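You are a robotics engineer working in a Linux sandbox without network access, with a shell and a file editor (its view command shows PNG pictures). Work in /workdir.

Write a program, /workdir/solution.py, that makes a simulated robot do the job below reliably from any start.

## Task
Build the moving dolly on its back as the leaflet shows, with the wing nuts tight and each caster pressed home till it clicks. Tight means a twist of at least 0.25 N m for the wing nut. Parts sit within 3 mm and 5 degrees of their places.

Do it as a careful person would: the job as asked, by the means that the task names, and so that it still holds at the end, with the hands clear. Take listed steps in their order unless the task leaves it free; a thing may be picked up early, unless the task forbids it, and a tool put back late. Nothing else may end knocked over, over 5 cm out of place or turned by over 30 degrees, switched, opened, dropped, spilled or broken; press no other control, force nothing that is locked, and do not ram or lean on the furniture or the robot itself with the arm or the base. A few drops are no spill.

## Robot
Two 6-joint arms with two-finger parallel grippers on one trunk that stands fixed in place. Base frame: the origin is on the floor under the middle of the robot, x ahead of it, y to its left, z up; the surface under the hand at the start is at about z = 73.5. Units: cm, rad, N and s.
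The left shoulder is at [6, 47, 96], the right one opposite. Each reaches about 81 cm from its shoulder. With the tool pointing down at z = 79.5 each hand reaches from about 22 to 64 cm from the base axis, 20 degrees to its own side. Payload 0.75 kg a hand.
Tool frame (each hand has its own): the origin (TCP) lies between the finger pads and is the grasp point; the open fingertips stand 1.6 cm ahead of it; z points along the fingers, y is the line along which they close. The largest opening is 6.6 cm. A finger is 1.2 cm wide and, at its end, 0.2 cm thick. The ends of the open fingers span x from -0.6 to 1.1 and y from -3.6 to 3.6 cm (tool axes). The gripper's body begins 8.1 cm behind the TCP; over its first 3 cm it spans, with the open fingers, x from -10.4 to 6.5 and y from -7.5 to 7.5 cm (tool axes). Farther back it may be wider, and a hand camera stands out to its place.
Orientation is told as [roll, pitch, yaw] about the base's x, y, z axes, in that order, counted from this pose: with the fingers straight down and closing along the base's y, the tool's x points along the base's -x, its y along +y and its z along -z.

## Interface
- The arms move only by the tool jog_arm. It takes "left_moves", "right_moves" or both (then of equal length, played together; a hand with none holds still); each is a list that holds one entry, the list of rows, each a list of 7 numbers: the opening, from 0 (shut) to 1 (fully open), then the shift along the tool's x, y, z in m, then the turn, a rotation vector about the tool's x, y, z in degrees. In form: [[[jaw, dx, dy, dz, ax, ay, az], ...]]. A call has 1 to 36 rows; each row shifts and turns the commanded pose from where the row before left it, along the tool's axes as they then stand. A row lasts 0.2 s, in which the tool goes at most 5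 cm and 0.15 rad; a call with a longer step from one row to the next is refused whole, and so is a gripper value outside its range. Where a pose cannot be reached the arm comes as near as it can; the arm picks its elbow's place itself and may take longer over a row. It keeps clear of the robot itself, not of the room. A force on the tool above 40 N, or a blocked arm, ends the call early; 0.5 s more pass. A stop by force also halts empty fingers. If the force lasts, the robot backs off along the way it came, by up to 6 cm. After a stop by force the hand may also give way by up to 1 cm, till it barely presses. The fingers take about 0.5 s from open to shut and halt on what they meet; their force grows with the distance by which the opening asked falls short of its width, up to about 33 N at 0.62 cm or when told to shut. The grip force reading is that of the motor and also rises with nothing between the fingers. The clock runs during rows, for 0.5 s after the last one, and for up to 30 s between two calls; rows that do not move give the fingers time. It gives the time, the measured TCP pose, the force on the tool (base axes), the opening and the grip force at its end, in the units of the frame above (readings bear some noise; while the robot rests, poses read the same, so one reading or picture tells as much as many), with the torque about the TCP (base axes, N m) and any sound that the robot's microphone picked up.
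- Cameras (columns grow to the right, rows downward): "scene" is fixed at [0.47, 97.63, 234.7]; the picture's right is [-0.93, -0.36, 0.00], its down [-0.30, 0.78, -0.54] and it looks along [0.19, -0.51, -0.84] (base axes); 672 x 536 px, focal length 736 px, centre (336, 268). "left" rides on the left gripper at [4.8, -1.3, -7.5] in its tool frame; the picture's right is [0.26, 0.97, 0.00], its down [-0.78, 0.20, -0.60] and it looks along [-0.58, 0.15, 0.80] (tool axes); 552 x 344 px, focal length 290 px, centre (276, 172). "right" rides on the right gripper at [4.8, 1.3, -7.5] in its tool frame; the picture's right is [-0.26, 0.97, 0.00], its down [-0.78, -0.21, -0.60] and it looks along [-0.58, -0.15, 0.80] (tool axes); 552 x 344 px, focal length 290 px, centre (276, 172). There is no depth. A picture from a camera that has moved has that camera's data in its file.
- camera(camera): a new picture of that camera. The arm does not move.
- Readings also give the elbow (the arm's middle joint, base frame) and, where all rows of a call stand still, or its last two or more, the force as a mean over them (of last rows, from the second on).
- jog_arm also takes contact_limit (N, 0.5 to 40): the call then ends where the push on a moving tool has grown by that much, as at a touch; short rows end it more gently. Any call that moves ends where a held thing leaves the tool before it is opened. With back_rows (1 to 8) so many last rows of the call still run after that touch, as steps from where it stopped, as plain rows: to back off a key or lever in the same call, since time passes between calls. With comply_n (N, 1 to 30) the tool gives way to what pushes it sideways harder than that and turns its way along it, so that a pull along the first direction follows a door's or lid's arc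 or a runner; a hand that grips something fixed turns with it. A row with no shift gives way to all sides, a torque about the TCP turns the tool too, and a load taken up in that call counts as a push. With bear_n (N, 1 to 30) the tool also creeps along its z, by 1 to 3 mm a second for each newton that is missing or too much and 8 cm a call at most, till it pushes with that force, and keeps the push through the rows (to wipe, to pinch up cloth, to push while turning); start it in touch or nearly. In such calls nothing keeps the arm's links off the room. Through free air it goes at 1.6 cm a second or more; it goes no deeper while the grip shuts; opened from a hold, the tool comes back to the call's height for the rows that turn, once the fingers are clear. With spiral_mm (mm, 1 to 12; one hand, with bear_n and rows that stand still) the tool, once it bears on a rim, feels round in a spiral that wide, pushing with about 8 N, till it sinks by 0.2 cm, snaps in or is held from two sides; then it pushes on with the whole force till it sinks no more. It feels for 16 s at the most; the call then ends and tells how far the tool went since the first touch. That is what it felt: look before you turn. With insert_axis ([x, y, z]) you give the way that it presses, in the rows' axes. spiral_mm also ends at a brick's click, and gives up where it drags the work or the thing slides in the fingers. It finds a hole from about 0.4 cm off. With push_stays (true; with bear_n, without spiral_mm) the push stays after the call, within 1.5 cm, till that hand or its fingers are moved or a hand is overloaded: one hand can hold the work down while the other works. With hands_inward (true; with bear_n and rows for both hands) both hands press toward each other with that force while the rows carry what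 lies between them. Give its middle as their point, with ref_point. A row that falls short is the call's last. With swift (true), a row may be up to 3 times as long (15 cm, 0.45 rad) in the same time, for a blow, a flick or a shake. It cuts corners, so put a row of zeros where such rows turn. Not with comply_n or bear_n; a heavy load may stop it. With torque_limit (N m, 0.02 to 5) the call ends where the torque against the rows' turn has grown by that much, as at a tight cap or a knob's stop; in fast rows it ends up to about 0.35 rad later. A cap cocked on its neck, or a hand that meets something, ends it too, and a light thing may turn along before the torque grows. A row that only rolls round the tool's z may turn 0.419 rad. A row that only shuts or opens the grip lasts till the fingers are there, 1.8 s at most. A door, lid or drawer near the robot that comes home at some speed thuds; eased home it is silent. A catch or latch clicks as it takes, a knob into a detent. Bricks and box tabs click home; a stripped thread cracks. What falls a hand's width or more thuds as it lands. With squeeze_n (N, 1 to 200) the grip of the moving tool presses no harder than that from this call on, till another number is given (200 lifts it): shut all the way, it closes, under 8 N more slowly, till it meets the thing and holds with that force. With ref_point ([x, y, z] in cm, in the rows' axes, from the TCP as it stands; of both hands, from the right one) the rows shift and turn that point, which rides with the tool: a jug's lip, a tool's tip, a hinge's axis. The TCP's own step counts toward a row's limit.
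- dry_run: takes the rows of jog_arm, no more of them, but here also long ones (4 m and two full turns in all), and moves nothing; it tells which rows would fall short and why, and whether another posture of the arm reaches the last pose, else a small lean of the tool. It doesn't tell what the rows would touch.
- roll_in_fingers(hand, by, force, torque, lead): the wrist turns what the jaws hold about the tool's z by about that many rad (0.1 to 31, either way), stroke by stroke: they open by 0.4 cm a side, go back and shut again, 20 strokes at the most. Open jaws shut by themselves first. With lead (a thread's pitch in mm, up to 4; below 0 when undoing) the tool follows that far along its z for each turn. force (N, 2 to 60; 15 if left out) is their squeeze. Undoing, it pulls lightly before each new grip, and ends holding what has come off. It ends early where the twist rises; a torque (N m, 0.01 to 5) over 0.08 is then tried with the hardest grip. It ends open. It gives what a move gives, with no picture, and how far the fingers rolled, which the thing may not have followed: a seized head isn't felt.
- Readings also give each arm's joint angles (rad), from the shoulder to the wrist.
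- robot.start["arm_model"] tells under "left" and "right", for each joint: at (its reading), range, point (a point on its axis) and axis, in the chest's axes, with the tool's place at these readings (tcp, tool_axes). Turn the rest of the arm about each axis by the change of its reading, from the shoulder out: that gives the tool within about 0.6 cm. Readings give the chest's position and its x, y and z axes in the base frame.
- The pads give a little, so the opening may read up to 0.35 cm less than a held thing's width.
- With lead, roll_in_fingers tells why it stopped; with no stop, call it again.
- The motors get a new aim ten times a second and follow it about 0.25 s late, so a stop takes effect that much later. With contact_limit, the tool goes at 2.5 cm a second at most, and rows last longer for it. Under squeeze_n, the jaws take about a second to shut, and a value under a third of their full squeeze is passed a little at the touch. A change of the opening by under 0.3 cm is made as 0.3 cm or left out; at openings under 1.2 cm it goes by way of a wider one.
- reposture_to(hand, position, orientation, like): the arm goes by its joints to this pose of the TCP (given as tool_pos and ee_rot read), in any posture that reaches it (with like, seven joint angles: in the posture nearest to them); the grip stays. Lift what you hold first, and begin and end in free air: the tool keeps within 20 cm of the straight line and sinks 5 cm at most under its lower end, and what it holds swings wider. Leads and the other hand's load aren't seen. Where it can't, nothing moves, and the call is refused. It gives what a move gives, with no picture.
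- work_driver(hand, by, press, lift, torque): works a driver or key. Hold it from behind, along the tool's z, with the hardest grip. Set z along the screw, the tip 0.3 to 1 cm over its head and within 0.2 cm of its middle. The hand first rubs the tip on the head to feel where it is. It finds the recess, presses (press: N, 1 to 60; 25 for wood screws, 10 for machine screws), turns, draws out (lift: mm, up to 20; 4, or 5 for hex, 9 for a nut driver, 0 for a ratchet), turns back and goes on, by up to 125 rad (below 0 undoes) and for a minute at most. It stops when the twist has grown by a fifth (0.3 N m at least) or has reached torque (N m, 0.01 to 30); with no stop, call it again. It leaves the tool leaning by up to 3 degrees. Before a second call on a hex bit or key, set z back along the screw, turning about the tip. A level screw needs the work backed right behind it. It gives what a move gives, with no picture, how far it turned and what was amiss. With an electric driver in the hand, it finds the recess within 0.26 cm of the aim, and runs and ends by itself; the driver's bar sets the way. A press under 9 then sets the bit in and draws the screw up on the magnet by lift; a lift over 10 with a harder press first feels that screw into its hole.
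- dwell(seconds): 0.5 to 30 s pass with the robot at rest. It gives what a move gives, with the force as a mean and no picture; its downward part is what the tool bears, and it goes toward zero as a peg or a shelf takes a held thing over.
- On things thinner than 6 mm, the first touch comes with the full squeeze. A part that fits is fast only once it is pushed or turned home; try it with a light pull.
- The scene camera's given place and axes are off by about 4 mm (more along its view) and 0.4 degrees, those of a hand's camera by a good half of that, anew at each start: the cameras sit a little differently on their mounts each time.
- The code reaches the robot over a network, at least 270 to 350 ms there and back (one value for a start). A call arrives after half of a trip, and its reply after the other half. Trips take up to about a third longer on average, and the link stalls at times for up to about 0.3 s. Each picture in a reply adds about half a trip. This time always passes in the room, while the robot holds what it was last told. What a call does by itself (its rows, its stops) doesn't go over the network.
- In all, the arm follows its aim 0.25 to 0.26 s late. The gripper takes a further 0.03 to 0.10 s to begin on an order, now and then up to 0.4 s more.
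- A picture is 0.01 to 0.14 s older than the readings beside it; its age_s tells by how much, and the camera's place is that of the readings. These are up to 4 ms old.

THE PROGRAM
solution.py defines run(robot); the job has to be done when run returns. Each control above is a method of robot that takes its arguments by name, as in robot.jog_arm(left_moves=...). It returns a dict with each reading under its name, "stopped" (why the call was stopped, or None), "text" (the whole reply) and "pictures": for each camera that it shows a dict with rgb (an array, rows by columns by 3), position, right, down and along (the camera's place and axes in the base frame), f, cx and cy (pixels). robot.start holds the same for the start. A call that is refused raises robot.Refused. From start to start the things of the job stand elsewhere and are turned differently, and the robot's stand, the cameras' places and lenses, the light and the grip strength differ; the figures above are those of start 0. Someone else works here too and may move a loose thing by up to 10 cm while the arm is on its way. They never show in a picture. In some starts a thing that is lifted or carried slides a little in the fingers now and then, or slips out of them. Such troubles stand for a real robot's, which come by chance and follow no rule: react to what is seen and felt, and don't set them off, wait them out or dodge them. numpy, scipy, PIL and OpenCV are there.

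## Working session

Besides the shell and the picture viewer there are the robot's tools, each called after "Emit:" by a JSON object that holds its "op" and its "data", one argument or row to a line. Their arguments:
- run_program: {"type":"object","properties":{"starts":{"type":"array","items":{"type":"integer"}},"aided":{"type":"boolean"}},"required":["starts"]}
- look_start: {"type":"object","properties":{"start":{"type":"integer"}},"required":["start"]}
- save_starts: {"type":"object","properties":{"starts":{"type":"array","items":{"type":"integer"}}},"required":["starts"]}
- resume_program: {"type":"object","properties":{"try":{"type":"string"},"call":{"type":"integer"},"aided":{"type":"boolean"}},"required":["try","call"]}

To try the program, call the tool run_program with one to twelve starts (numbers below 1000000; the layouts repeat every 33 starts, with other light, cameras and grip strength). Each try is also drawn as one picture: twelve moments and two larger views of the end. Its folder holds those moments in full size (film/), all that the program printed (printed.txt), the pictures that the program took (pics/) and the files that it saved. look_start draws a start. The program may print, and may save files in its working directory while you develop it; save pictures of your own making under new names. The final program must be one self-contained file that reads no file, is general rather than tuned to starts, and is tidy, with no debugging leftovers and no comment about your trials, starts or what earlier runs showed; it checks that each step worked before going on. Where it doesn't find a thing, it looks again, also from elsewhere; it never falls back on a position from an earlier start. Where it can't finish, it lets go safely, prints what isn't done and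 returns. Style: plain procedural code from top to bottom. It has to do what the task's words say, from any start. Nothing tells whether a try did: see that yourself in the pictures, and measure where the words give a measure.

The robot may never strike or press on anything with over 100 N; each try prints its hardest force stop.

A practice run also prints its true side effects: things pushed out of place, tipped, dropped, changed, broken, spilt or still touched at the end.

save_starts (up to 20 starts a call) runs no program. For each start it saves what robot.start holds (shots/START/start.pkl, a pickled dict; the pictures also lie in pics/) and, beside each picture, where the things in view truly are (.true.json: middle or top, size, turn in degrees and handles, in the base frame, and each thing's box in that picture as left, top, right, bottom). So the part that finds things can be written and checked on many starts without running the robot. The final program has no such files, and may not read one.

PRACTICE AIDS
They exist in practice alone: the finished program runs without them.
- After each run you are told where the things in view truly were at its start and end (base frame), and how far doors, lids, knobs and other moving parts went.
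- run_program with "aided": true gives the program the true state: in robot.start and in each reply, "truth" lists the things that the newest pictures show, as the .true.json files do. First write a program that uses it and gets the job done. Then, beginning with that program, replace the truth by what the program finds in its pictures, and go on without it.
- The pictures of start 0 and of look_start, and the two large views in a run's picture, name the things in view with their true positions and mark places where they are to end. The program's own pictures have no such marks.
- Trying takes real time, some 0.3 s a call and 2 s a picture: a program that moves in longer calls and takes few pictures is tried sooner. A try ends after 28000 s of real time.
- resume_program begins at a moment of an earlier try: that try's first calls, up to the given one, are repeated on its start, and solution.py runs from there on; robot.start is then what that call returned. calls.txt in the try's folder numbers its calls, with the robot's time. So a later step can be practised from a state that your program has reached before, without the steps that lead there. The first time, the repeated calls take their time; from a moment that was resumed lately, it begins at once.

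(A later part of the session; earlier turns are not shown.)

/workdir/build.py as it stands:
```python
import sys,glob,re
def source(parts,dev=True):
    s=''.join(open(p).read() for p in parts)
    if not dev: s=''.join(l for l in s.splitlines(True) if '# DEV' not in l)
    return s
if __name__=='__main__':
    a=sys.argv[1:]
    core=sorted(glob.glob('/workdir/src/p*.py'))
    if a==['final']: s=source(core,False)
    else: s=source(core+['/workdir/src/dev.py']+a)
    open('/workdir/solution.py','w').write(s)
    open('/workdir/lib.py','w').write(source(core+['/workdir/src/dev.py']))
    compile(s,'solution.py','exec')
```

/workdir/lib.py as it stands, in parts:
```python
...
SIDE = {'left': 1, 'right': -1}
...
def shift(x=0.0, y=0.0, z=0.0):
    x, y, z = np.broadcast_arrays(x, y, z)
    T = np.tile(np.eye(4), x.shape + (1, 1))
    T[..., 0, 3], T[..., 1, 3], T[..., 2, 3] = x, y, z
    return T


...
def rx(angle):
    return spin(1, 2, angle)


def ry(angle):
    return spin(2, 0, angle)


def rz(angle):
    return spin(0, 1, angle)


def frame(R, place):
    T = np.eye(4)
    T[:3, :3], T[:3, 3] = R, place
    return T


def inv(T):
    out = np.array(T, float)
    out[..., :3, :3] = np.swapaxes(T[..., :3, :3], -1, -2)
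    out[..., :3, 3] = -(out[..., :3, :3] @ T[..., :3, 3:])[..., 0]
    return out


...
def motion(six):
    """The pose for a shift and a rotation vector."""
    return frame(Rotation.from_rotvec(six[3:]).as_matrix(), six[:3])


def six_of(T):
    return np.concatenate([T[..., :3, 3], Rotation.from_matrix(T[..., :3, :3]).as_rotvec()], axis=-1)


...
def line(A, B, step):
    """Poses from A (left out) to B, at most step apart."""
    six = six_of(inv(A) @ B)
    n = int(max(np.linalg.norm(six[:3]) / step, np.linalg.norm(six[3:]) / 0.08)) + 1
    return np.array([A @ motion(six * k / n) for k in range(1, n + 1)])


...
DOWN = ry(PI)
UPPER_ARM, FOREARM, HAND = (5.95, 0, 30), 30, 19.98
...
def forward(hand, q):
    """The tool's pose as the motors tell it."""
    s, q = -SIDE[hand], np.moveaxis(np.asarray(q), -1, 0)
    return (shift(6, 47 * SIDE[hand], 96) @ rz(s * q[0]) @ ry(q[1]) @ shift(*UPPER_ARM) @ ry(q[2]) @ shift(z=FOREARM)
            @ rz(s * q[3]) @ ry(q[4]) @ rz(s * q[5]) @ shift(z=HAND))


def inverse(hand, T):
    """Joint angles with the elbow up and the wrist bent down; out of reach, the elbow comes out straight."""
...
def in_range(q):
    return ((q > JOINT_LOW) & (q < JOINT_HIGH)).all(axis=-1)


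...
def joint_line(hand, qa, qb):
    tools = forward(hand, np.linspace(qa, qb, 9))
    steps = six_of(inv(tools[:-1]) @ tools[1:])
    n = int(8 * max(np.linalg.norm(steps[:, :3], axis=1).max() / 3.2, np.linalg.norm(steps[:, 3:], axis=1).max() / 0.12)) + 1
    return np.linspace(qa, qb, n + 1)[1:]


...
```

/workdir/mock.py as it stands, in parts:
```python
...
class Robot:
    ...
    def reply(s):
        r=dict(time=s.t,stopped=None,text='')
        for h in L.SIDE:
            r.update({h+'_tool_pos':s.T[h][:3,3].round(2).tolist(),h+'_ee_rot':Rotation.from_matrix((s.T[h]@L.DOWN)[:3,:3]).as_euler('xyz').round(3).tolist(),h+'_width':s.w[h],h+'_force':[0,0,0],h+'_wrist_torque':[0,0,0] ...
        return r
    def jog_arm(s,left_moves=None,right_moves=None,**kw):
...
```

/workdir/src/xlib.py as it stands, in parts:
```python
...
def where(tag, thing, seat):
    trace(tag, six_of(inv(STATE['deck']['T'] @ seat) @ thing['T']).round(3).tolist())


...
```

Emit:
{"op": "resume_program", "data": {
  "try": "011_start12",
  "call": 184,
  "aided": true
}}

```text
start 12: the program ran to its end; ended at 701 s after 159 calls; force stops 0; side effects: none; picture: runs/012_start12/film.png
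truly, at the start (base frame, cm): dolly deck middle [47.5, 4.7, 76.1], turned -85.0 degrees; dolly spine middle [29.7, 5.8, 74.3], turned -92.0 degrees; dolly rail middle [45.4, 34.5, 75.7], turned -84.0 degrees; dolly rail middle [46.4, 44.4, 75.7], turned 84.0 degrees; bumper ring middle [32.9, -30.0, 74.2], turned -95.0 degrees; bumper ring middle [41.5, -30.5, 74.2], turned -94.0 degrees; bumper ring middle [56.6, -29.2, 74.2], turned 180.0 degrees; bumper ring middle [73.2, -36.8, 74.2], turned 93.0 degrees; wing nut middle [26.4, -18.8, 74.7], turned -98.0 degrees; stem caster middle [53.6, -46.8, 75.1], turned 80.0 degrees; wing nut middle [66.0, -29.1, 74.7], turned 41.0 degrees; stem caster middle [35.7, -48.2, 75.1], turned -87.0 degrees; wing nut middle [55.7, -20.5, 74.7], turned -37.0 degrees; stem caster middle [42.1, -21.2, 75.1], turned -5.0 degrees; wing nut middle [73.7, -29.1, 74.7], turned 58.0 degrees; stem caster middle [50.4, -28.5, 75.1], turned -83.0 degrees
truly, at the end (base frame, cm): dolly deck middle [44.8, 8.8, 76.1], turned -92.0 degrees; dolly spine middle [44.7, 8.7, 76.1], turned 88.0 degrees; dolly rail middle [44.3, -7.8, 77.5], turned -91.0 degrees; dolly rail middle [45.4, 25.3, 77.5], turned 88.0 degrees; bumper ring middle [32.9, -30.0, 74.2], turned -95.0 degrees; bumper ring middle [41.5, -30.5, 74.2], turned -94.0 degrees; bumper ring middle [73.2, -36.8, 74.2], turned 93.0 degrees; wing nut middle [40.0, -7.7, 79.8], turned -103.0 degrees; stem caster middle [35.7, -48.2, 75.1], turned -87.0 degrees; wing nut middle [48.4, -8.0, 79.9], turned 86.0 degrees; stem caster middle [42.1, -21.2, 75.1], turned -5.0 degrees; wing nut middle [73.7, -29.1, 74.7], turned 58.0 degrees; stem caster middle [50.4, -28.5, 75.1], turned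 -83.0 degrees; caster stand middle [47.5, -38.0, 75.2], turned -90.0 degrees; leaflet middle [75.5, 16.4, 86.8], turned -95.0 degrees
```

```bash
cd /workdir && sed -e 's/off \[[^]]*\]//' -e 's/; the commanded pose.*//' runs/012_start12/trace.txt | grep -vE "^(view|moved|settle|travel)" | cut -c1-210 | head -75
```

```text
NUT hub
    r t=382 at [ 44.01 -12.87  83.31]  w 6.58 g 0.1 F [-8.3 -5.6  1.6] M [-0.15  0.13  0.01]  
    r t=384 at [ 44.28 -12.46  80.69]  w 5.78 g 0.0 F [1.2 2.5 3.4] M [-0.11  0.18  0.  ]  
    r t=385 at [ 44.27 -12.44  80.77]  w 5.78 g 0.1 F [ 5.2  4.3 -4. ] M [ 0.14 -0.09 -0.01]  
    r t=386 at [ 44.2  -12.34  80.9 ]  w 5.78 g 0.0 F [ 6.4  4.6 -3.7] M [ 0.   -0.16  0.03]  
nut [0.071, -0.034, 0.786, 0.001, -0.005, -1.566]
      truth dolly deck [47.3, 4.5, 76.1] -86.0 0
      truth wing nut [44.3, -12.4, 80.0] 111.0 0
    r t=390 at [ 44.23 -12.82  80.91]  w 1.44 g 33.1 F [ 1.6 -0.8  0.4] M [ 0.06 -0.17  0.07]  
turned 3.122 0
    r t=393 at [ 44.13 -12.5   80.88]  w 5.84 g 0.0 F [ 4.9  4.7 -3. ] M [ 0.02 -0.02  0.02]  
    r t=395 at [ 44.3  -12.48  81.08]  w 5.84 g 0.1 F [-6.5 -6.9  0.7] M [ 0.18 -0.11 -0.07]  
    r t=398 at [ 44.2  -12.55  81.03]  w 1.4 g 32.9 F [-4.3 -6.3  1.2] M [-0.02 -0.05  0.04]  
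turned 3.132 0
    r t=401 at [ 44.27 -12.34  81.12]  w 5.76 g 0.0 F [-2.5 -3.5  1.8] M [-0.12  0.2  -0.08]  
    r t=402 at [ 43.92 -12.51  79.76]  w 5.76 g 0.1 F [1.8 1.5 2.6] M [-0.16  0.1   0.06]  
    r t=405 at [ 44.04 -12.65  79.67]  w 2.28 g 33.4 F [-0.9 -1.3  4.5] M [ 0.22 -0.34  0.06]  
turned 3.128 0
    r t=409 at [ 45.93 -15.47  79.53]  w 5.72 g 0.1 F [ 2.7 -9.1  5. ] M [ 0.06 -0.17 -0.44]  
    r t=410 at [ 44.33 -13.49  79.64]  w 5.74 g 0.0 F [ 4.3 -6.5 -4.2] M [-0.34  0.   -0.24]  
    r t=411 at [41.38 -9.01 80.94]  w 5.78 g 0.1 F [ 0.3  0.2 -4.5] M [ 0.01 -0.06  0.06]  
    r t=413 at [ 44.01 -13.03  79.99]  w 5.78 g 0.1 F [-3.2 -1.7  1.6] M [ 0.15 -0.03  0.  ]  
nut [0.071, -0.034, 0.606, 0.001, -0.005, -1.566]
      truth dolly deck [47.0, 7.8, 76.1] -87.0 0
    r t=417 at [ 43.95 -13.06  79.79]  w 0.0 g 26.1 F [-2.4 -1.6  1.2] M [ 0.04 -0.11  0.  ]  
turned 3.132 0
    r t=420 at [ 44.1  -13.3   79.79]  w 5.8 g 0.0 F [-2.3 -2.7  0.1] M [ 0.14 -0.13 -0.03]  
    r t=422 at [ 43.99 -12.56  80.03]  w 5.8 g 0.1 F [-1.6 -1.2 -4.5] M [-0.1  -0.03  0.01]  
    r t=424 at [ 44.01 -12.14  80.28]  w 0.0 g 25.6 F [ 4.4  3.9 -2.7] M [-0.12  0.05  0.04]  
turned 3.129 0
    r t=428 at [ 44.97 -13.73  80.55]  w 5.62 g 0.1 F [-0.8 -6.3  2.2] M [ 0.24 -0.21 -0.37]  
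    r t=430 at [ 45.   -13.8   80.54]  w 5.62 g 0.1 F [ -3.5 -13.7  10.4] M [ 0.15 -0.08 -0.48]  
    r t=432 at [ 43.03 -10.91  80.32]  w 0.0 g 26.4 F [-0.6 -1.1  0.3] M [-0.08  0.02  0.04]  
turned 3.081 0
    r t=436 at [ 42.92 -10.86  80.22]  w 5.76 g 0.1 F [3.1 3.  0.8] M [-0.11  0.2  -0.01]  
    r t=437 at [ 44.42 -12.65  80.53]  w 5.76 g 0.1 F [-2.8 -2.2 -1.3] M [ 0.07  0.   -0.01]  
    r t=438 at [ 43.96 -12.64  80.13]  w 5.76 g 0.0 F [ 7.7  7.  -2.6] M [-0.18  0.09  0.06]  
    r t=439 at [ 44.02 -12.55  80.25]  w 5.76 g 0.1 F [-1.2 -0.3 -2.8] M [ 0.18 -0.12  0.01]  
nut [0.071, -0.034, 0.426, 0.001, -0.005, -1.566]
      truth dolly deck [45.6, 6.9, 76.1] -91.0 0
    r t=443 at [ 44.21 -12.29  80.55]  w 0.0 g 26.1 F [ 2.1  0.6 -2.7] M [ 0.07 -0.01 -0.05]  
turned 3.138 0
    r t=446 at [ 44.85 -13.24  80.83]  w 5.64 g 0.1 F [ 0.6 -2.9  5.2] M [ 0.32 -0.25 -0.33]  
    r t=447 at [ 44.87 -13.32  80.8 ]  w 5.64 g 0.0 F [ 0.2 -7.4 16.7] M [ 0.16 -0.4  -0.34]  
    r t=450 at [ 43.19 -11.52  79.97]  w 0.0 g 24.4 F [-1.9 -1.3  1.3] M [ 0.1  -0.01 -0.03]  
turned 3.095 0
    r t=454 at [ 44.56 -13.18  80.04]  w 5.76 g 0.0 F [-2.2 -8.6 10.3] M [ 0.37 -0.5  -0.31]  
    r t=455 at [ 44.61 -13.3   80.08]  w 5.8 g 0.0 F [ -3.8 -12.8   6.3] M [ 0.13 -0.41 -0.33]  
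    r t=458 at [ 42.02 -10.15  80.04]  w 0.0 g 25.7 F [-3.5  1.   2.9] M [-0.17  0.11  0.02]  
turned 3.093 0
    r t=461 at [ 44.35 -12.6   79.96]  w 5.84 g 1.5 F [ 4.7 -4.8  2.7] M [-0.11  0.14 -0.25]  
    r t=462 at [ 44.37 -12.78  79.96]  w 5.9 g 3.8 F [17.4  6.1 -4.2] M [-0.12  0.15 -0.23]  
    r t=463 at [ 44.35 -12.77  79.99]  w 5.88 g 2.2 F [12.   2.1 -5.3] M [-0.16 -0.05 -0.09]  
    r t=464 at [ 44.31 -12.75  80.03]  w 5.88 g 3.4 F [ 9.  -1.9 -7. ] M [-0.06 -0.28 -0.12]  
nut [0.071, -0.034, 0.246, 0.001, -0.005, -1.566]
      truth dolly deck [43.7, 6.0, 76.1] -96.0 0
    r t=468 at [41.74 -9.99 80.58]  w 0.0 g 25.5 F [ 2.5  2.  -3.1] M [ 0.    0.1  -0.03]  
turned 3.126 0
    r t=472 at [ 44.09 -12.16  80.74]  w 5.96 g 3.1 F [ 6.4 -2.5 -5.5] M [-0.02  0.14 -0.19]  
    r t=473 at [ 44.05 -11.71  80.64]  w 5.92 g 2.7 F [8.6 1.9 4.8] M [ 0.01  0.07 -0.15]  
    r t=476 at [ 42.9  -10.37  80.59]  w 3.84 g 31.4 F [9.7 8.  3.1] M [-0.33  0.38  0.14]  
turned 3.108 0
    r t=480 at [ 42.32 -10.8   80.03]  w 5.76 g 0.1 F [-5.  -4.4  1.7] M [ 0.06 -0.13 -0.01]  
    r t=481 at [ 44.15 -12.53  79.67]  w 5.76 g 0.0 F [-6.9 -7.5  0.7] M [ 0.19 -0.12 -0.01]  
    r t=484 at [ 44.26 -12.53  79.65]  w 0.0 g 25.4 F [-1.9 -1.2  3.6] M [-0.15  0.1   0.04]  
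turned 3.126 0
    r t=487 at [ 44.49 -12.58  79.81]  w 5.78 g 0.3 F [-2. -3.  2.] M [ 0.18 -0.09 -0.07]  
    r t=488 at [ 44.42 -12.89  79.69]  w 5.8 g 1.7 F [10.8  6.3 -2.4] M [ 0.03 -0.11 -0.06]  
    r t=490 at [ 44.37 -12.93  79.7 ]  w 5.84 g 2.7 F [11.5  5.4 -4.5] M [ 0.03 -0.1  -0.11]  
    r t=491 at [ 44.33 -12.97  79.73]  w 5.84 g 2.4 F [10.7  2.6 -6.4] M [-0.23  0.23 -0.15]  
nut [0.071, -0.034, 0.066, 0.001, -0.005, -1.566]
      truth dolly deck [43.1, 7.3, 76.1] -97.0 0
    r t=495 at [ 42.91 -11.48  80.18]  w 0.0 g 25.5 F [ 3.4  2.8 -2.4] M [-0.03  0.16 -0.01]  
turned 3.115 0
    r t=499 at [ 43.28 -11.58  80.47]  w 5.76 g 0.1 F [ 1.8  1.6 -1.9] M [-0.04  0.06 -0.02]  
```

```bash
cd /workdir && cat > src/x4.py <<'E'


def run(robot):
    rng = np.random.default_rng(int(robot.start['left_tool_pos'][0] * 100))
    def told(reply, hand):
        return frame(Rotation.from_euler('xyz', reply[hand + '_ee_rot']).as_matrix(), reply[hand + '_tool_pos']) @ DOWN
    C = {h: told(robot.start, h) for h in SIDE}
    log = [dict(reply={k: v for k, v in robot.start.items() if k.startswith(('left', 'right'))}, paths=None)]
    def go(targets, n, still=0):
        paths = {h: np.linspace(inverse(h, C[h]), targets[h], n + 1)[1:] for h in SIDE}
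        paths = {h: np.vstack([p] + [p[-1:]] * still) for h, p in paths.items()}
        rows = {h: [] for h in SIDE}
        for h in SIDE:
            for q in paths[h]:
                T = forward(h, q)
                six = six_of(inv(C[h]) @ T)
                rows[h].append([1.0, *(six[:3] / 100).tolist(), *np.degrees(six[3:]).tolist()])
                C[h] = T
        r = robot.jog_arm(left_moves=[rows['left']], right_moves=[rows['right']])
        log.append(dict(reply={k: v for k, v in r.items() if k not in ('pictures', 'truth')}, paths=paths))
        if r['stopped'] or 'out of reach' in r['text']:
            print(len(log), r['text'][-300:])
    try:
        for episode in range(14):
            targets, n = {}, 4
            for h in SIDE:
                while True:
                    T = shift(rng.uniform(27, 58), SIDE[h] * rng.uniform(19, 48), rng.uniform(86, 92)) @ rz(rng.uniform(-1.5, 1.5)) @ ry(rng.normal() * 0.15) @ rx(rng.normal() * 0.15) @ DOWN
                    q = inverse(h, T)
                    m = len(joint_line(h, inverse(h, C[h]), q))
                    if in_range(q) and q[2] > 0.6 and q[4] > 0.5 and abs(q[5]) < 2.7 and m < 30:
                        break
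                targets[h], n = q, max(n, m)
            go(targets, n + 1)
            for k in range(9):
                size = np.exp(rng.uniform(np.log(0.004), np.log(0.06), (2, 6))) * [0.5, 1, 1, 1, 1, 1] * rng.choice([-1, 1], (2, 6))
                if k == 0 and episode % 3 == 0:
                    size *= 0
                if k % 2 == 0 and k and episode % 2:
                    size = abs(size) * np.sign(last) * 0.3
                last = size
                new = {h: inverse(h, C[h]) + size[i] for i, h in enumerate(SIDE)}
                for i, h in enumerate(SIDE):
                    far = abs(new[h] - targets[h]) > 0.07
                    new[h] = np.where(far, inverse(h, C[h]) - size[i], new[h])
                go(new, int(rng.choice([2, 2, 4, 8])))
    finally:
        pickle.dump(log, open('id.pkl', 'wb'))
E
python build.py src/x4.py
```

```text
(no output)
```

Emit:
{"op": "run_program", "data": {
  "starts": [3,14],
  "aided": true
}}

```text
start 3: the program ran to its end; ended at 265 s after 140 calls; force stops 0; side effects: none; picture: runs/013_start3/film.png
truly, at the start (base frame, cm): dolly deck middle [47.0, 3.0, 76.1], turned -90.0 degrees; dolly spine middle [28.0, 5.4, 74.3], turned -85.0 degrees; dolly rail middle [47.2, 30.4, 75.7], turned 98.0 degrees; dolly rail middle [53.8, 50.1, 75.7], turned -132.0 degrees; bumper ring middle [60.9, -49.6, 74.2], turned -67.0 degrees; bumper ring middle [42.9, -28.9, 74.2], turned -96.0 degrees; bumper ring middle [51.8, -29.2, 74.2], turned -90.0 degrees; bumper ring middle [63.2, -24.6, 74.2], turned -29.0 degrees; wing nut middle [28.8, -22.1, 74.7], turned 13.0 degrees; stem caster middle [29.9, -47.4, 75.1], turned 169.0 degrees; stem caster middle [41.2, -44.4, 75.2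], turned -129.0 degrees; wing nut middle [54.2, -48.0, 74.7], turned -93.0 degrees; stem caster middle [52.6, -20.5, 75.1], turned 27.0 degrees; wing nut middle [72.3, -33.9, 74.7], turned 62.0 degrees; stem caster middle [58.6, -37.0, 78.6], turned 90.0 degrees; caster stand middle [47.5, -38.0, 75.2], turned -90.0 degrees
truly, at the end (base frame, cm): dolly deck middle [47.0, 3.0, 76.1], turned -90.0 degrees; dolly spine middle [28.0, 5.4, 74.3], turned -85.0 degrees; dolly rail middle [47.2, 30.4, 75.7], turned 98.0 degrees; dolly rail middle [53.8, 50.1, 75.7], turned -132.0 degrees; bumper ring middle [60.9, -49.6, 74.2], turned -67.0 degrees; bumper ring middle [51.8, -29.2, 74.2], turned -90.0 degrees; bumper ring middle [63.2, -24.6, 74.2], turned -29.0 degrees; wing nut middle [28.8, -22.1, 74.7], turned 13.0 degrees; stem caster middle [29.9, -47.4, 75.1], turned 169.0 degrees; wing nut middle [36.2, -26.4, 74.7], turned -129.0 degrees; stem caster middle [41.2, -44.4, 75.2], turned -129.0 degrees; wing nut middle [54.2, -48.0, 74.7], turned -93.0 degrees; stem caster middle [52.6, -20.5, 75.1], turned 27.0 degrees; wing nut middle [72.3, -33.9, 74.7], turned 62.0 degrees; stem caster middle [58.6, -37.0, 78.6], turned 90.0 degrees; caster stand middle [47.5, -38.0, 75.2], turned -90.0 degrees

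start 14: the program ran to its end; ended at 256 s after 140 calls; force stops 0; side effects: none; picture: runs/013_start14/film.png
truly, at the start (base frame, cm): dolly deck middle [41.6, 10.6, 76.1], turned -91.0 degrees; dolly spine middle [23.4, 10.8, 74.3], turned -87.0 degrees; dolly rail middle [43.5, 34.9, 75.7], turned -94.0 degrees; dolly rail middle [46.1, 54.8, 75.7], turned -48.0 degrees; bumper ring middle [24.4, -23.8, 74.2], turned -95.0 degrees; bumper ring middle [44.5, -15.6, 74.2], turned -94.0 degrees; bumper ring middle [42.0, -23.3, 74.2], turned -90.0 degrees; bumper ring middle [69.1, -23.3, 74.2], turned 34.0 degrees; wing nut middle [29.9, -17.1, 74.7], turned -91.0 degrees; stem caster middle [52.1, -44.8, 75.1], turned 95.0 degrees; wing nut middle [37.1, -15.0, 74.7], turned -78.0 degrees; stem caster middle [35.7, -38.7, 75.2], turned 77.0 degrees; wing nut middle [60.5, -32.0, 74.7], turned 95.0 degrees; stem caster middle [45.0, -32.1, 78.6], turned 90.0 degrees; stem caster middle [41.8, -40.9, 75.2], turned 100.0 degrees; caster stand middle [41.4, -33.1, 75.2], turned -90.0 degrees
truly, at the end (base frame, cm): dolly deck middle [41.6, 10.6, 76.1], turned -91.0 degrees; dolly spine middle [23.4, 10.8, 74.3], turned -87.0 degrees; dolly rail middle [43.5, 34.9, 75.7], turned -94.0 degrees; dolly rail middle [46.1, 54.8, 75.7], turned -48.0 degrees; bumper ring middle [24.4, -23.8, 74.2], turned -95.0 degrees; bumper ring middle [44.5, -15.6, 74.2], turned -94.0 degrees; bumper ring middle [42.0, -23.3, 74.2], turned -90.0 degrees; bumper ring middle [69.1, -23.3, 74.2], turned 34.0 degrees; wing nut middle [29.9, -17.1, 74.7], turned -91.0 degrees; stem caster middle [52.1, -44.8, 75.1], turned 95.0 degrees; wing nut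 middle [37.1, -15.0, 74.7], turned -78.0 degrees; stem caster middle [35.7, -38.7, 75.2], turned 77.0 degrees; wing nut middle [60.5, -32.0, 74.7], turned 95.0 degrees; stem caster middle [45.0, -32.1, 78.6], turned 90.0 degrees; wing nut middle [52.7, -16.9, 74.7], turned 28.0 degrees; stem caster middle [41.8, -40.9, 75.2], turned 100.0 degrees
```

```bash
cd /workdir && cat > plot.py <<'E'
import cv2,numpy as np
COL=[(200,60,30),(30,30,220),(30,160,30),(160,30,160),(0,150,200),(90,90,90)]
def panel(title,series,w=330,h=260,line=False):
    im=np.full((h,w,3),255,np.uint8)
    X=np.concatenate([np.ravel(s[0]) for s in series]); Y=np.concatenate([np.ravel(s[1]) for s in series])
    x0,x1,y0,y1=X.min(),X.max()+1e-9,Y.min(),Y.max()+1e-9
    f=lambda x,y:(int(38+(x-x0)/(x1-x0)*(w-46)),int(h-20-(y-y0)/(y1-y0)*(h-40)))
    if x0<0<x1: cv2.line(im,f(0,y0),f(0,y1),(200,200,200))
    if y0<0<y1: cv2.line(im,f(x0,0),f(x1,0),(200,200,200))
    for k,(x,y) in enumerate(series):
        P=[f(a,b) for a,b in zip(x,y)]
        for p in P: cv2.circle(im,p,2,COL[k%6],-1)
        if line: cv2.polylines(im,[np.array(P)],False,COL[k%6])
    for t,p in ((title,(40,13)),('%.3g'%y1,(0,26)),('%.3g'%y0,(0,h-20)),('%.3g'%x0,(36,h-4)),('%.3g'%x1,(w-45,h-4))): cv2.putText(im,t,p,0,.42,(0,0,0))
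    return im
def save(name,panels,cols):
    while len(panels)%cols: panels.append(np.full_like(panels[0],255))
    cv2.imwrite(name,np.vstack([np.hstack(panels[i:i+cols]) for i in range(0,len(panels),cols)]))
E
cat > v/idlib.py <<'E'
import pickle,sys,numpy as np
sys.path.insert(0,'/workdir')
from lib import *
from plot import *
def jac(hand,q):
    T=forward(hand,q); J=[]
    for j in range(6):
        d=np.zeros(6); d[j]=1e-5; U=forward(hand,q+d)
        J.append(np.r_[(U[:3,3]-T[:3,3])/100,Rotation.from_matrix(U[:3,:3]@T[:3,:3].T).as_rotvec()]/1e-5)
    return np.array(J).T
def load(run,h):
    log=pickle.load(open(f'/workdir/runs/{run}/id.pkl','rb'))
    q=np.array([inverse(h,frame(Rotation.from_euler('xyz',l['reply'][h+'_ee_rot']).as_matrix(),l['reply'][h+'_tool_pos'])@DOWN) for l in log])
    c=np.array([q[0]]+[l['paths'][h][-1] for l in log[1:]])
    n=np.array([0]+[len(l['paths'][h]) for l in log[1:]])
    W=np.array([np.r_[l['reply'][h+'_force'],l['reply'][h+'_wrist_torque']] for l in log])
    J=np.array([jac(h,x) for x in q])
    return dict(q=q,c=c,n=n,W=W,J=J,log=log,h=h)
D=[load(r,h) for r in ('013_start3','013_start14') for h in SIDE]
E
cat > v/id1.py <<'E'
from idlib import *
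P=[]
for j in range(6): P.append(panel('j%d lag vs dq'%j,[(np.diff(d['q'][:,j]).clip(-.05,.05)*1e3,(d['c']-d['q'])[1:,j]*1e3) for d in D]))
for j in range(6): P.append(panel('j%d lag vs J^T W'%j,[(-np.einsum('ni,ni->n',d['J'][:,:,j],d['W']),(d['c']-d['q'])[:,j]*1e3) for d in D]))
for j in range(6): P.append(panel('j%d lag vs split'%j,[(-np.einsum('ni,ni->n',d['J'][:,(slice(0,3) if j<3 else slice(3,6)),j],d['W'][:,(slice(0,3) if j<3 else slice(3,6))]),(d['c']-d['q'])[:,j]*1e3) for d in D]))
save('/workdir/v/m.png',P,6)
E
cd v && python id1.py
```

```text
(no output)
```

View /workdir/v/m.png

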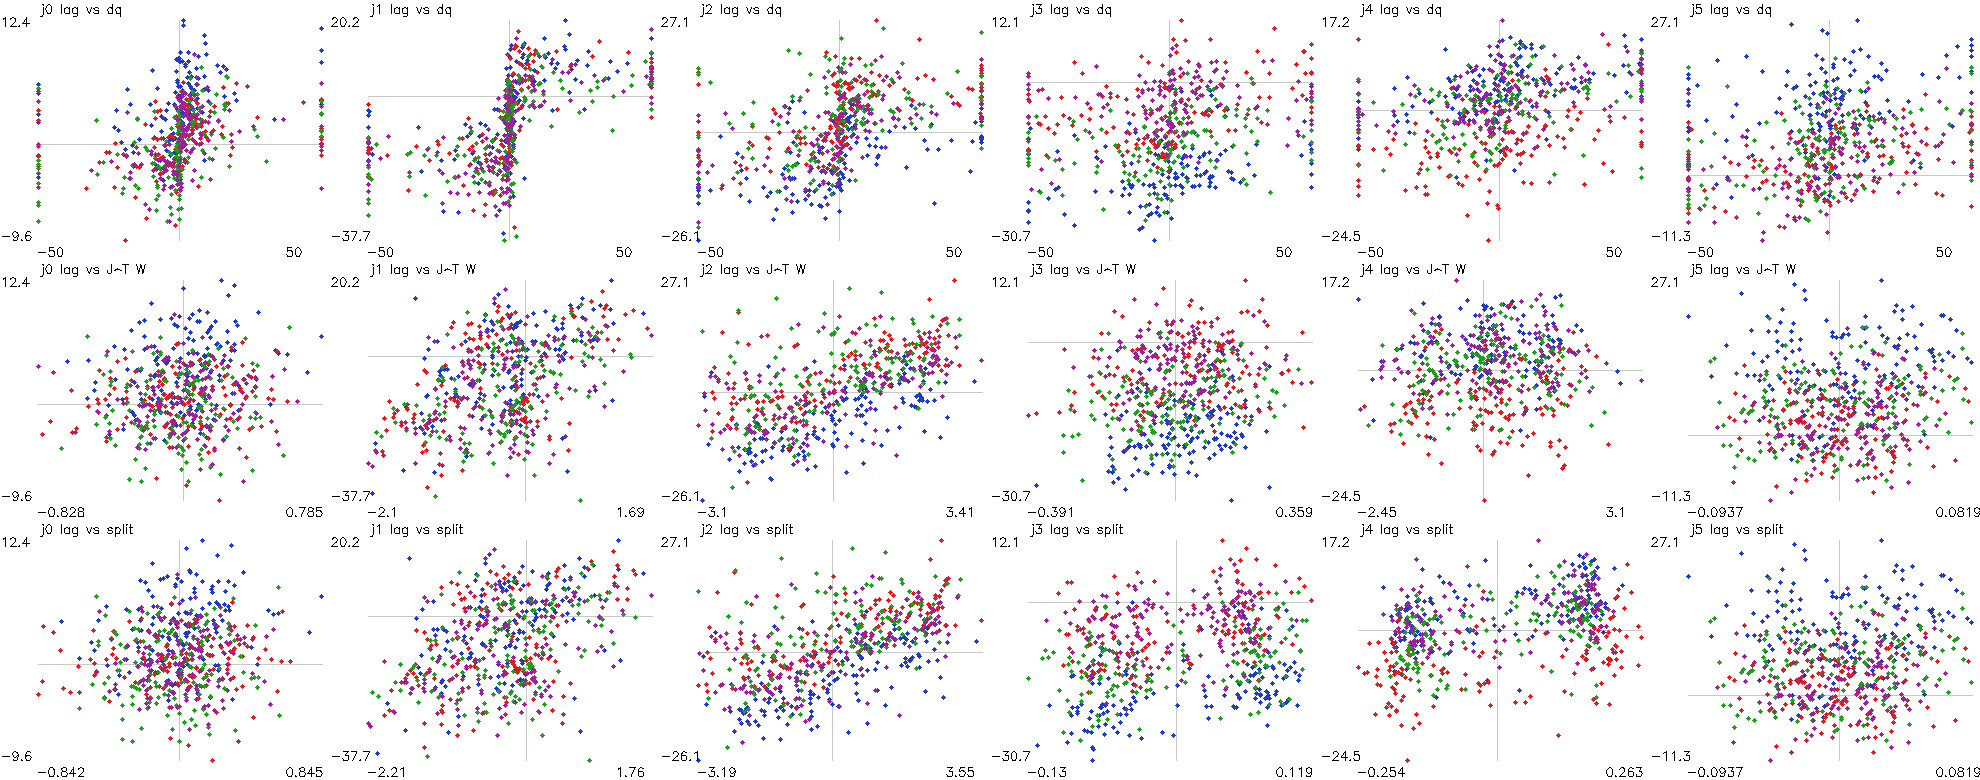

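```bash
cd /workdir/v && cat >> idlib.py <<'E'
def refit_E(d):
    h=d['h']; C=forward(h,d['c']); dq=np.vstack([np.zeros(6),np.diff(d['q'],axis=0)]); mv=abs(dq)>0.003
    C0=C[0]
    def lag(x): return inverse(h,C0@motion(x[:6])@inv(C0)@C)-d['q']
    def res(x): return np.r_[((lag(x)-x[6:12]*np.sign(dq)-np.r_[0,x[12:14],0,x[14],0])[mv])*1e3,x[:3]*3,x[3:6]*100]
    r=least_squares(res,np.zeros(15)); d['x']=r.x; d['e']=lag(r.x); d['dq']=dq; d['cc']=d['e']+d['q']
    return r
for d in D: refit_E(d)
E
cat > id1.py <<'E'
from idlib import *
np.set_printoptions(precision=3)
for d in D: print(d['x'][:3],d['x'][3:]*1e3)
P=[]
for j in range(6): P.append(panel('j%d lag vs dq'%j,[(d['dq'][:,j].clip(-.05,.05)*1e3,d['e'][:,j]*1e3) for d in D]))
for j in range(6): P.append(panel('j%d lag vs split'%j,[(-np.einsum('ni,ni->n',d['J'][:,(slice(0,3) if j<3 else slice(3,6)),j],d['W'][:,(slice(0,3) if j<3 else slice(3,6))]),d['e'][:,j]*1e3) for d in D]))
for j in range(6):
    d=D[0]; s=slice(11,21); P.append(panel('j%d c,q'%j,[(np.arange(10),d['cc'][s,j]*1e3),(np.arange(10),d['q'][s,j]*1e3)],line=True))
for j in range(6):
    d=D[1]; s=slice(31,41); P.append(panel('j%d c,q'%j,[(np.arange(10),d['cc'][s,j]*1e3),(np.arange(10),d['q'][s,j]*1e3)],line=True))
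save('/workdir/v/m.png',P,6)
l=D[0]['log'][5]['reply']; print(l['left_joint angles'],D[0]['q'][5]); print(l['text'])
E
python id1.py
```

```text
[-0.011 -0.065 -1.316] [ 20.015 -11.955   0.099   2.415  10.71    5.426   2.757   2.731   2.259 -20.491  -9.536   8.796]
[-0.212  0.138 -0.853] [-11.189 -14.178   1.341   1.449  11.59    7.577   3.123   3.218   2.338 -15.199 -12.104   4.323]
[-0.138 -0.094 -0.807] [ 15.597 -12.017  -0.236   2.493  10.916   5.329   2.776   2.585   2.466 -13.108  -9.372   2.607]
[-0.041  0.076 -0.63 ] [-10.028 -13.872   0.721   2.064  11.082   6.319   1.908   1.711   3.072 -19.666  -7.297   6.042]
[0.775, 0.26, 0.0, 1.991, 0.262, 1.108, 1.56] [0.775 0.261 1.99  0.26  1.11  1.56 ]
time: 9.8
left_tool_pos: [26.23, 20.73, 85.55]
left_ee_rot: [0.234, 0.204, 0.951]
left_force: [-0.8, 1.2, 0.7]
left_wrist_torque: [-0.06, -0.2, -0.01]
left_width: 6.59
left_grasp_force: 0.1
left_joint angles: [0.775, 0.26, 0.0, 1.991, 0.262, 1.108, 1.56]
left_elbow: [15.59, 37.6, 123.49]
right_tool_pos: [50.82, -37.2, 90.96]
right_ee_rot: [-0.033, -0.19, 0.958]
right_force: [7.0, 0.7, -0.1]
right_wrist_torque: [0.1, -0.16, -0.07]
right_width: 6.59
right_grasp_force: 0.0
right_joint angles: [0.168, 0.323, 0.0, 1.658, 0.131, 1.005, -0.852]
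right_elbow: [21.0, -44.51, 122.5]
left joints allow a turn about the tool's z of: [4.538, -1.396]
right joints allow a turn about the tool's z of: [3.84, -2.094]
chest position: [0.01, -0.01, 96.0]
chest axes: [[1.0, 0.0, 0.0], [0.0, 1.0, 0.0], [0.0, 0.0, 1.0]]
```

View /workdir/v/m.png

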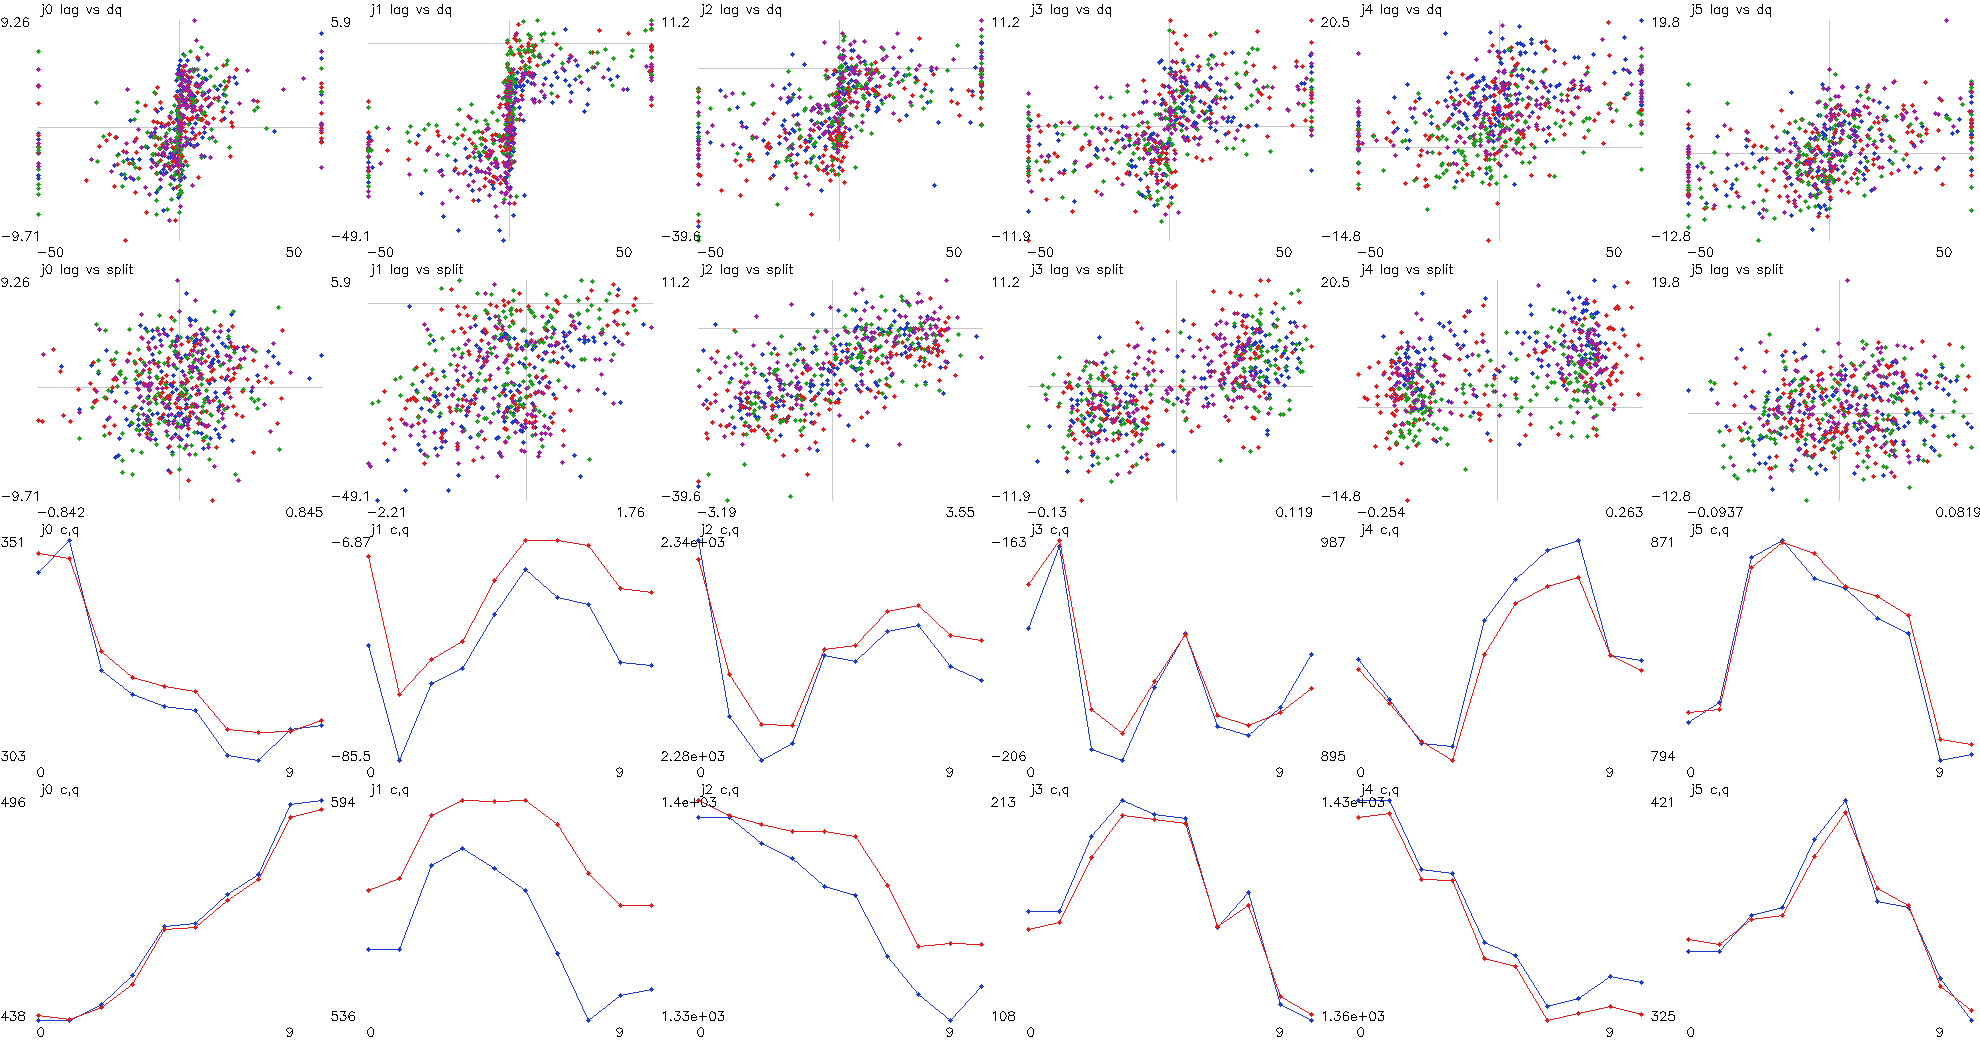

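```bash
cd /workdir/v && cat > id2.py <<'E'
from idlib import *
np.set_printoptions(precision=2)
# torque estimates
for d in D:
    F,M=d['W'][:,:3],d['W'][:,3:]
    d['tF']=-np.einsum('nij,ni->nj',d['J'][:,:3],F); d['tM']=-np.einsum('nij,ni->nj',d['J'][:,3:],M)
    d['ep']=(np.arange(len(F))-1)//10
for j in range(6):
    X=[];Y=[];EP=[]
    for k,d in enumerate(D):
        dc=np.vstack([np.zeros(6),np.diff(d['cc'],axis=0)])
        X.append(np.c_[d['tF'][:,:3],d['tM'][:,3:],np.tanh(d['dq'][:,j]/.002),(dc[:,j]/np.maximum(d['n'],1)).clip(-.02,.02)*100][1:]); Y.append(d['e'][1:,j]*1e3); EP.append(d['ep'][1:]+100*k)
    X,Y,EP=map(np.concatenate,(X,Y,EP))
    def dem(A):
        A=A.copy()
        for e in np.unique(EP): A[EP==e]-=A[EP==e].mean(0)
        return A
    b=np.linalg.lstsq(dem(X),dem(Y),rcond=None)[0]; r=dem(Y)-dem(X)@b; R=Y-X@b
    print(j,b,'within %.2f total %.2f'%(r.std(),R.std()),'ac',np.array([np.corrcoef(R[:-k],R[k:])[0,1] for k in (1,2,3,5,10,20)]))
d=D[0]
for i in list(range(1,5))+list(range(31,34))+list(range(61,64)): print(i,d['n'][i],'dc',(d['cc'][i]-d['cc'][i-1])*1e3,'dq',d['dq'][i]*1e3,d['W'][i])
E
python id2.py
```

```text
0 [ 0.5   0.16 -0.15  4.26  0.47 -6.45  1.91  0.25] within 2.33 total 2.58 ac [0.15 0.04 0.09 0.09 0.09 0.  ]
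1 [-0.31 10.94 -5.28  1.91  7.11 -1.68  0.65  1.95] within 3.65 total 5.61 ac [0.64 0.51 0.45 0.49 0.35 0.25]
2 [-1.11  1.41  1.74  2.61  5.41 -5.47  0.94  2.26] within 4.33 total 6.09 ac [0.57 0.41 0.39 0.41 0.27 0.24]
3 [ 0.22  0.07 -0.   14.37 -0.43  4.94  0.77  1.19] within 2.51 total 3.09 ac [0.33 0.25 0.29 0.26 0.25 0.11]
4 [ 0.2   1.02  0.11  0.99  8.17 -0.04  0.28  2.07] within 3.42 total 4.96 ac [0.53 0.47 0.45 0.45 0.32 0.33]
5 [-0.16 -0.1   0.01 -1.22 -0.44  7.59  0.86  1.94] within 3.69 total 4.16 ac [ 0.19  0.08  0.08  0.19  0.04 -0.03]
1 10 dc [-376.35 -379.83  889.7   211.99 -407.27  439.95] dq [-370.93 -374.18  881.63  203.95 -401.41  443.45] [ 4.4  -4.2  -2.2   0.12  0.09 -0.05]
2 4 dc [ 0. -0.  0. -0.  0.  0.] dq [ 0.19 -1.21  3.04  0.51 -2.16  1.58] [ 5.7  -5.1  -1.6   0.14  0.11 -0.09]
3 2 dc [10.58  8.37  7.01 13.72 -8.95 -5.67] dq [  8.49  -1.12   3.72  14.4  -11.9   -5.19] [ 1.7  -2.8   0.9   0.16  0.08 -0.08]
4 8 dc [26.25 -7.17 57.85 15.68 30.32  5.96] dq [19.93 -0.3  51.77 20.21 25.84 -4.18] [ 2.   -1.3  -0.3  -0.03 -0.15  0.01]
31 9 dc [ 113.21  -65.69  107.99  -10.1  -318.86  259.27] dq [ 103.6   -62.6    94.22   -7.48 -307.01  248.66] [ 5.6  -3.8  -2.5   0.04  0.17 -0.05]
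32 8 dc [-0.  0.  0.  0. -0. -0.] dq [-0.24 -0.84  0.62  0.62  0.3  -2.66] [ 4.5  -3.3  -1.5   0.06  0.18  0.01]
33 2 dc [ 7.62  5.12 56.15 -5.72 -8.42 36.65] dq [  8.73  -0.39  59.01  -8.19 -16.61  41.17] [ 5.   -3.4  -1.3   0.12  0.11 -0.06]
61 14 dc [ 185.76 -633.64 1048.53 -301.57 -571.44  825.88] dq [ 176.57 -618.11 1046.47 -291.02 -578.74  820.7 ] [ 7.1  -1.5  -2.1   0.    0.15  0.03]
62 4 dc [ 0. -0.  0.  0.  0.  0.] dq [ 0.14 -1.22  2.67 -1.35 -1.63 -1.01] [ 6.3  -1.3  -2.9   0.01  0.16  0.07]
63 4 dc [-22.65   9.9    8.58   6.16  -5.32   4.73] dq [-14.09  -0.87  12.99   2.08  -9.47   8.23] [ 4.3  -1.9  -0.2   0.11  0.12 -0.03]
```

```bash
cd /workdir/v && cat > id3.py <<'E'
from idlib import *
np.set_printoptions(precision=2)
for d in D:
    T=forward(d['h'],d['q']); arm=T[:,:3,2]*HAND/100
    F,M=d['W'][:,:3],d['W'][:,3:]
    Mt=M-np.cross(arm,F)
    d['tau']=-np.einsum('nij,ni->nj',d['J'],np.c_[F,Mt]); d['ep']=(np.arange(len(F))-1)//10
P=[]
for j in range(6): P.append(panel('j%d tau vs dq'%j,[(d['dq'][:,j].clip(-.03,.03)*1e3,d['tau'][:,j]) for d in D]))
for j in range(6): P.append(panel('j%d lag vs tau'%j,[(d['tau'][:,j],d['e'][:,j]*1e3) for d in D]))
def dem(A,EP):
    A=A.copy()
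    for e in np.unique(EP): A[EP==e]-=A[EP==e].mean(0)
    return A
K=[]
for j in range(6):
    x=np.concatenate([dem(d['tau'][:,j],d['ep']) for d in D]); y=np.concatenate([dem(d['e'][:,j],d['ep']) for d in D]); K.append(x@y/(x@x))
K=np.array(K); print(K*1e3)
for d in D:
    r=d['e']-K*d['tau']; d['r']=np.einsum('nij,nj->ni',d['J'],r)*1e3; d['rd']=dem(d['r'],d['ep'])
    print(dem(r,d['ep']).std(0)*1e3,d['rd'].std(0),d['r'].std(0))
print(np.corrcoef(np.vstack([d['rd'] for d in D]).T))
for j in range(6): P.append(panel('cart res %d'%j,[(np.arange(61),D[1]['r'][:61,j])],line=True))
for d in D: d['step']=np.r_[0,np.linalg.norm(np.diff(forward(d['h'],d['cc'])[:,:3,3],axis=0),axis=1)]
for j in range(6): P.append(panel('dres %d vs step'%j,[(d['step'][1:].clip(0,4),np.diff(d['r'][:,j])) for d in D]))
save('/workdir/v/m.png',P,6)
E
python id3.py
```

```text
[ 1.97  8.93  8.15 36.05 15.83 18.92]
[3.04 3.87 4.98 2.47 3.99 4.1 ] [0.99 1.   1.29 2.5  3.99 3.83] [1.19 1.24 3.23 4.65 5.63 3.92]
[2.37 3.42 4.32 2.73 3.55 4.07] [0.83 0.96 1.27 2.57 3.88 3.62] [1.14 1.21 2.48 4.96 6.16 3.83]
[3.08 3.5  4.49 2.91 3.77 4.7 ] [0.94 1.17 1.19 2.64 3.68 4.3 ] [1.36 1.41 2.69 4.58 4.94 4.5 ]
[2.6  3.49 4.25 2.64 3.65 4.62] [0.91 1.06 1.31 2.61 3.82 4.2 ] [1.27 1.47 2.93 5.33 4.87 4.75]
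[[ 1.    0.07  0.43  0.02 -0.49  0.04]
 [ 0.07  1.    0.11  0.15 -0.07  0.37]
 [ 0.43  0.11  1.    0.03 -0.68  0.03]
 [ 0.02  0.15  0.03  1.   -0.01 -0.  ]
 [-0.49 -0.07 -0.68 -0.01  1.   -0.02]
 [ 0.04  0.37  0.03 -0.   -0.02  1.  ]]
```

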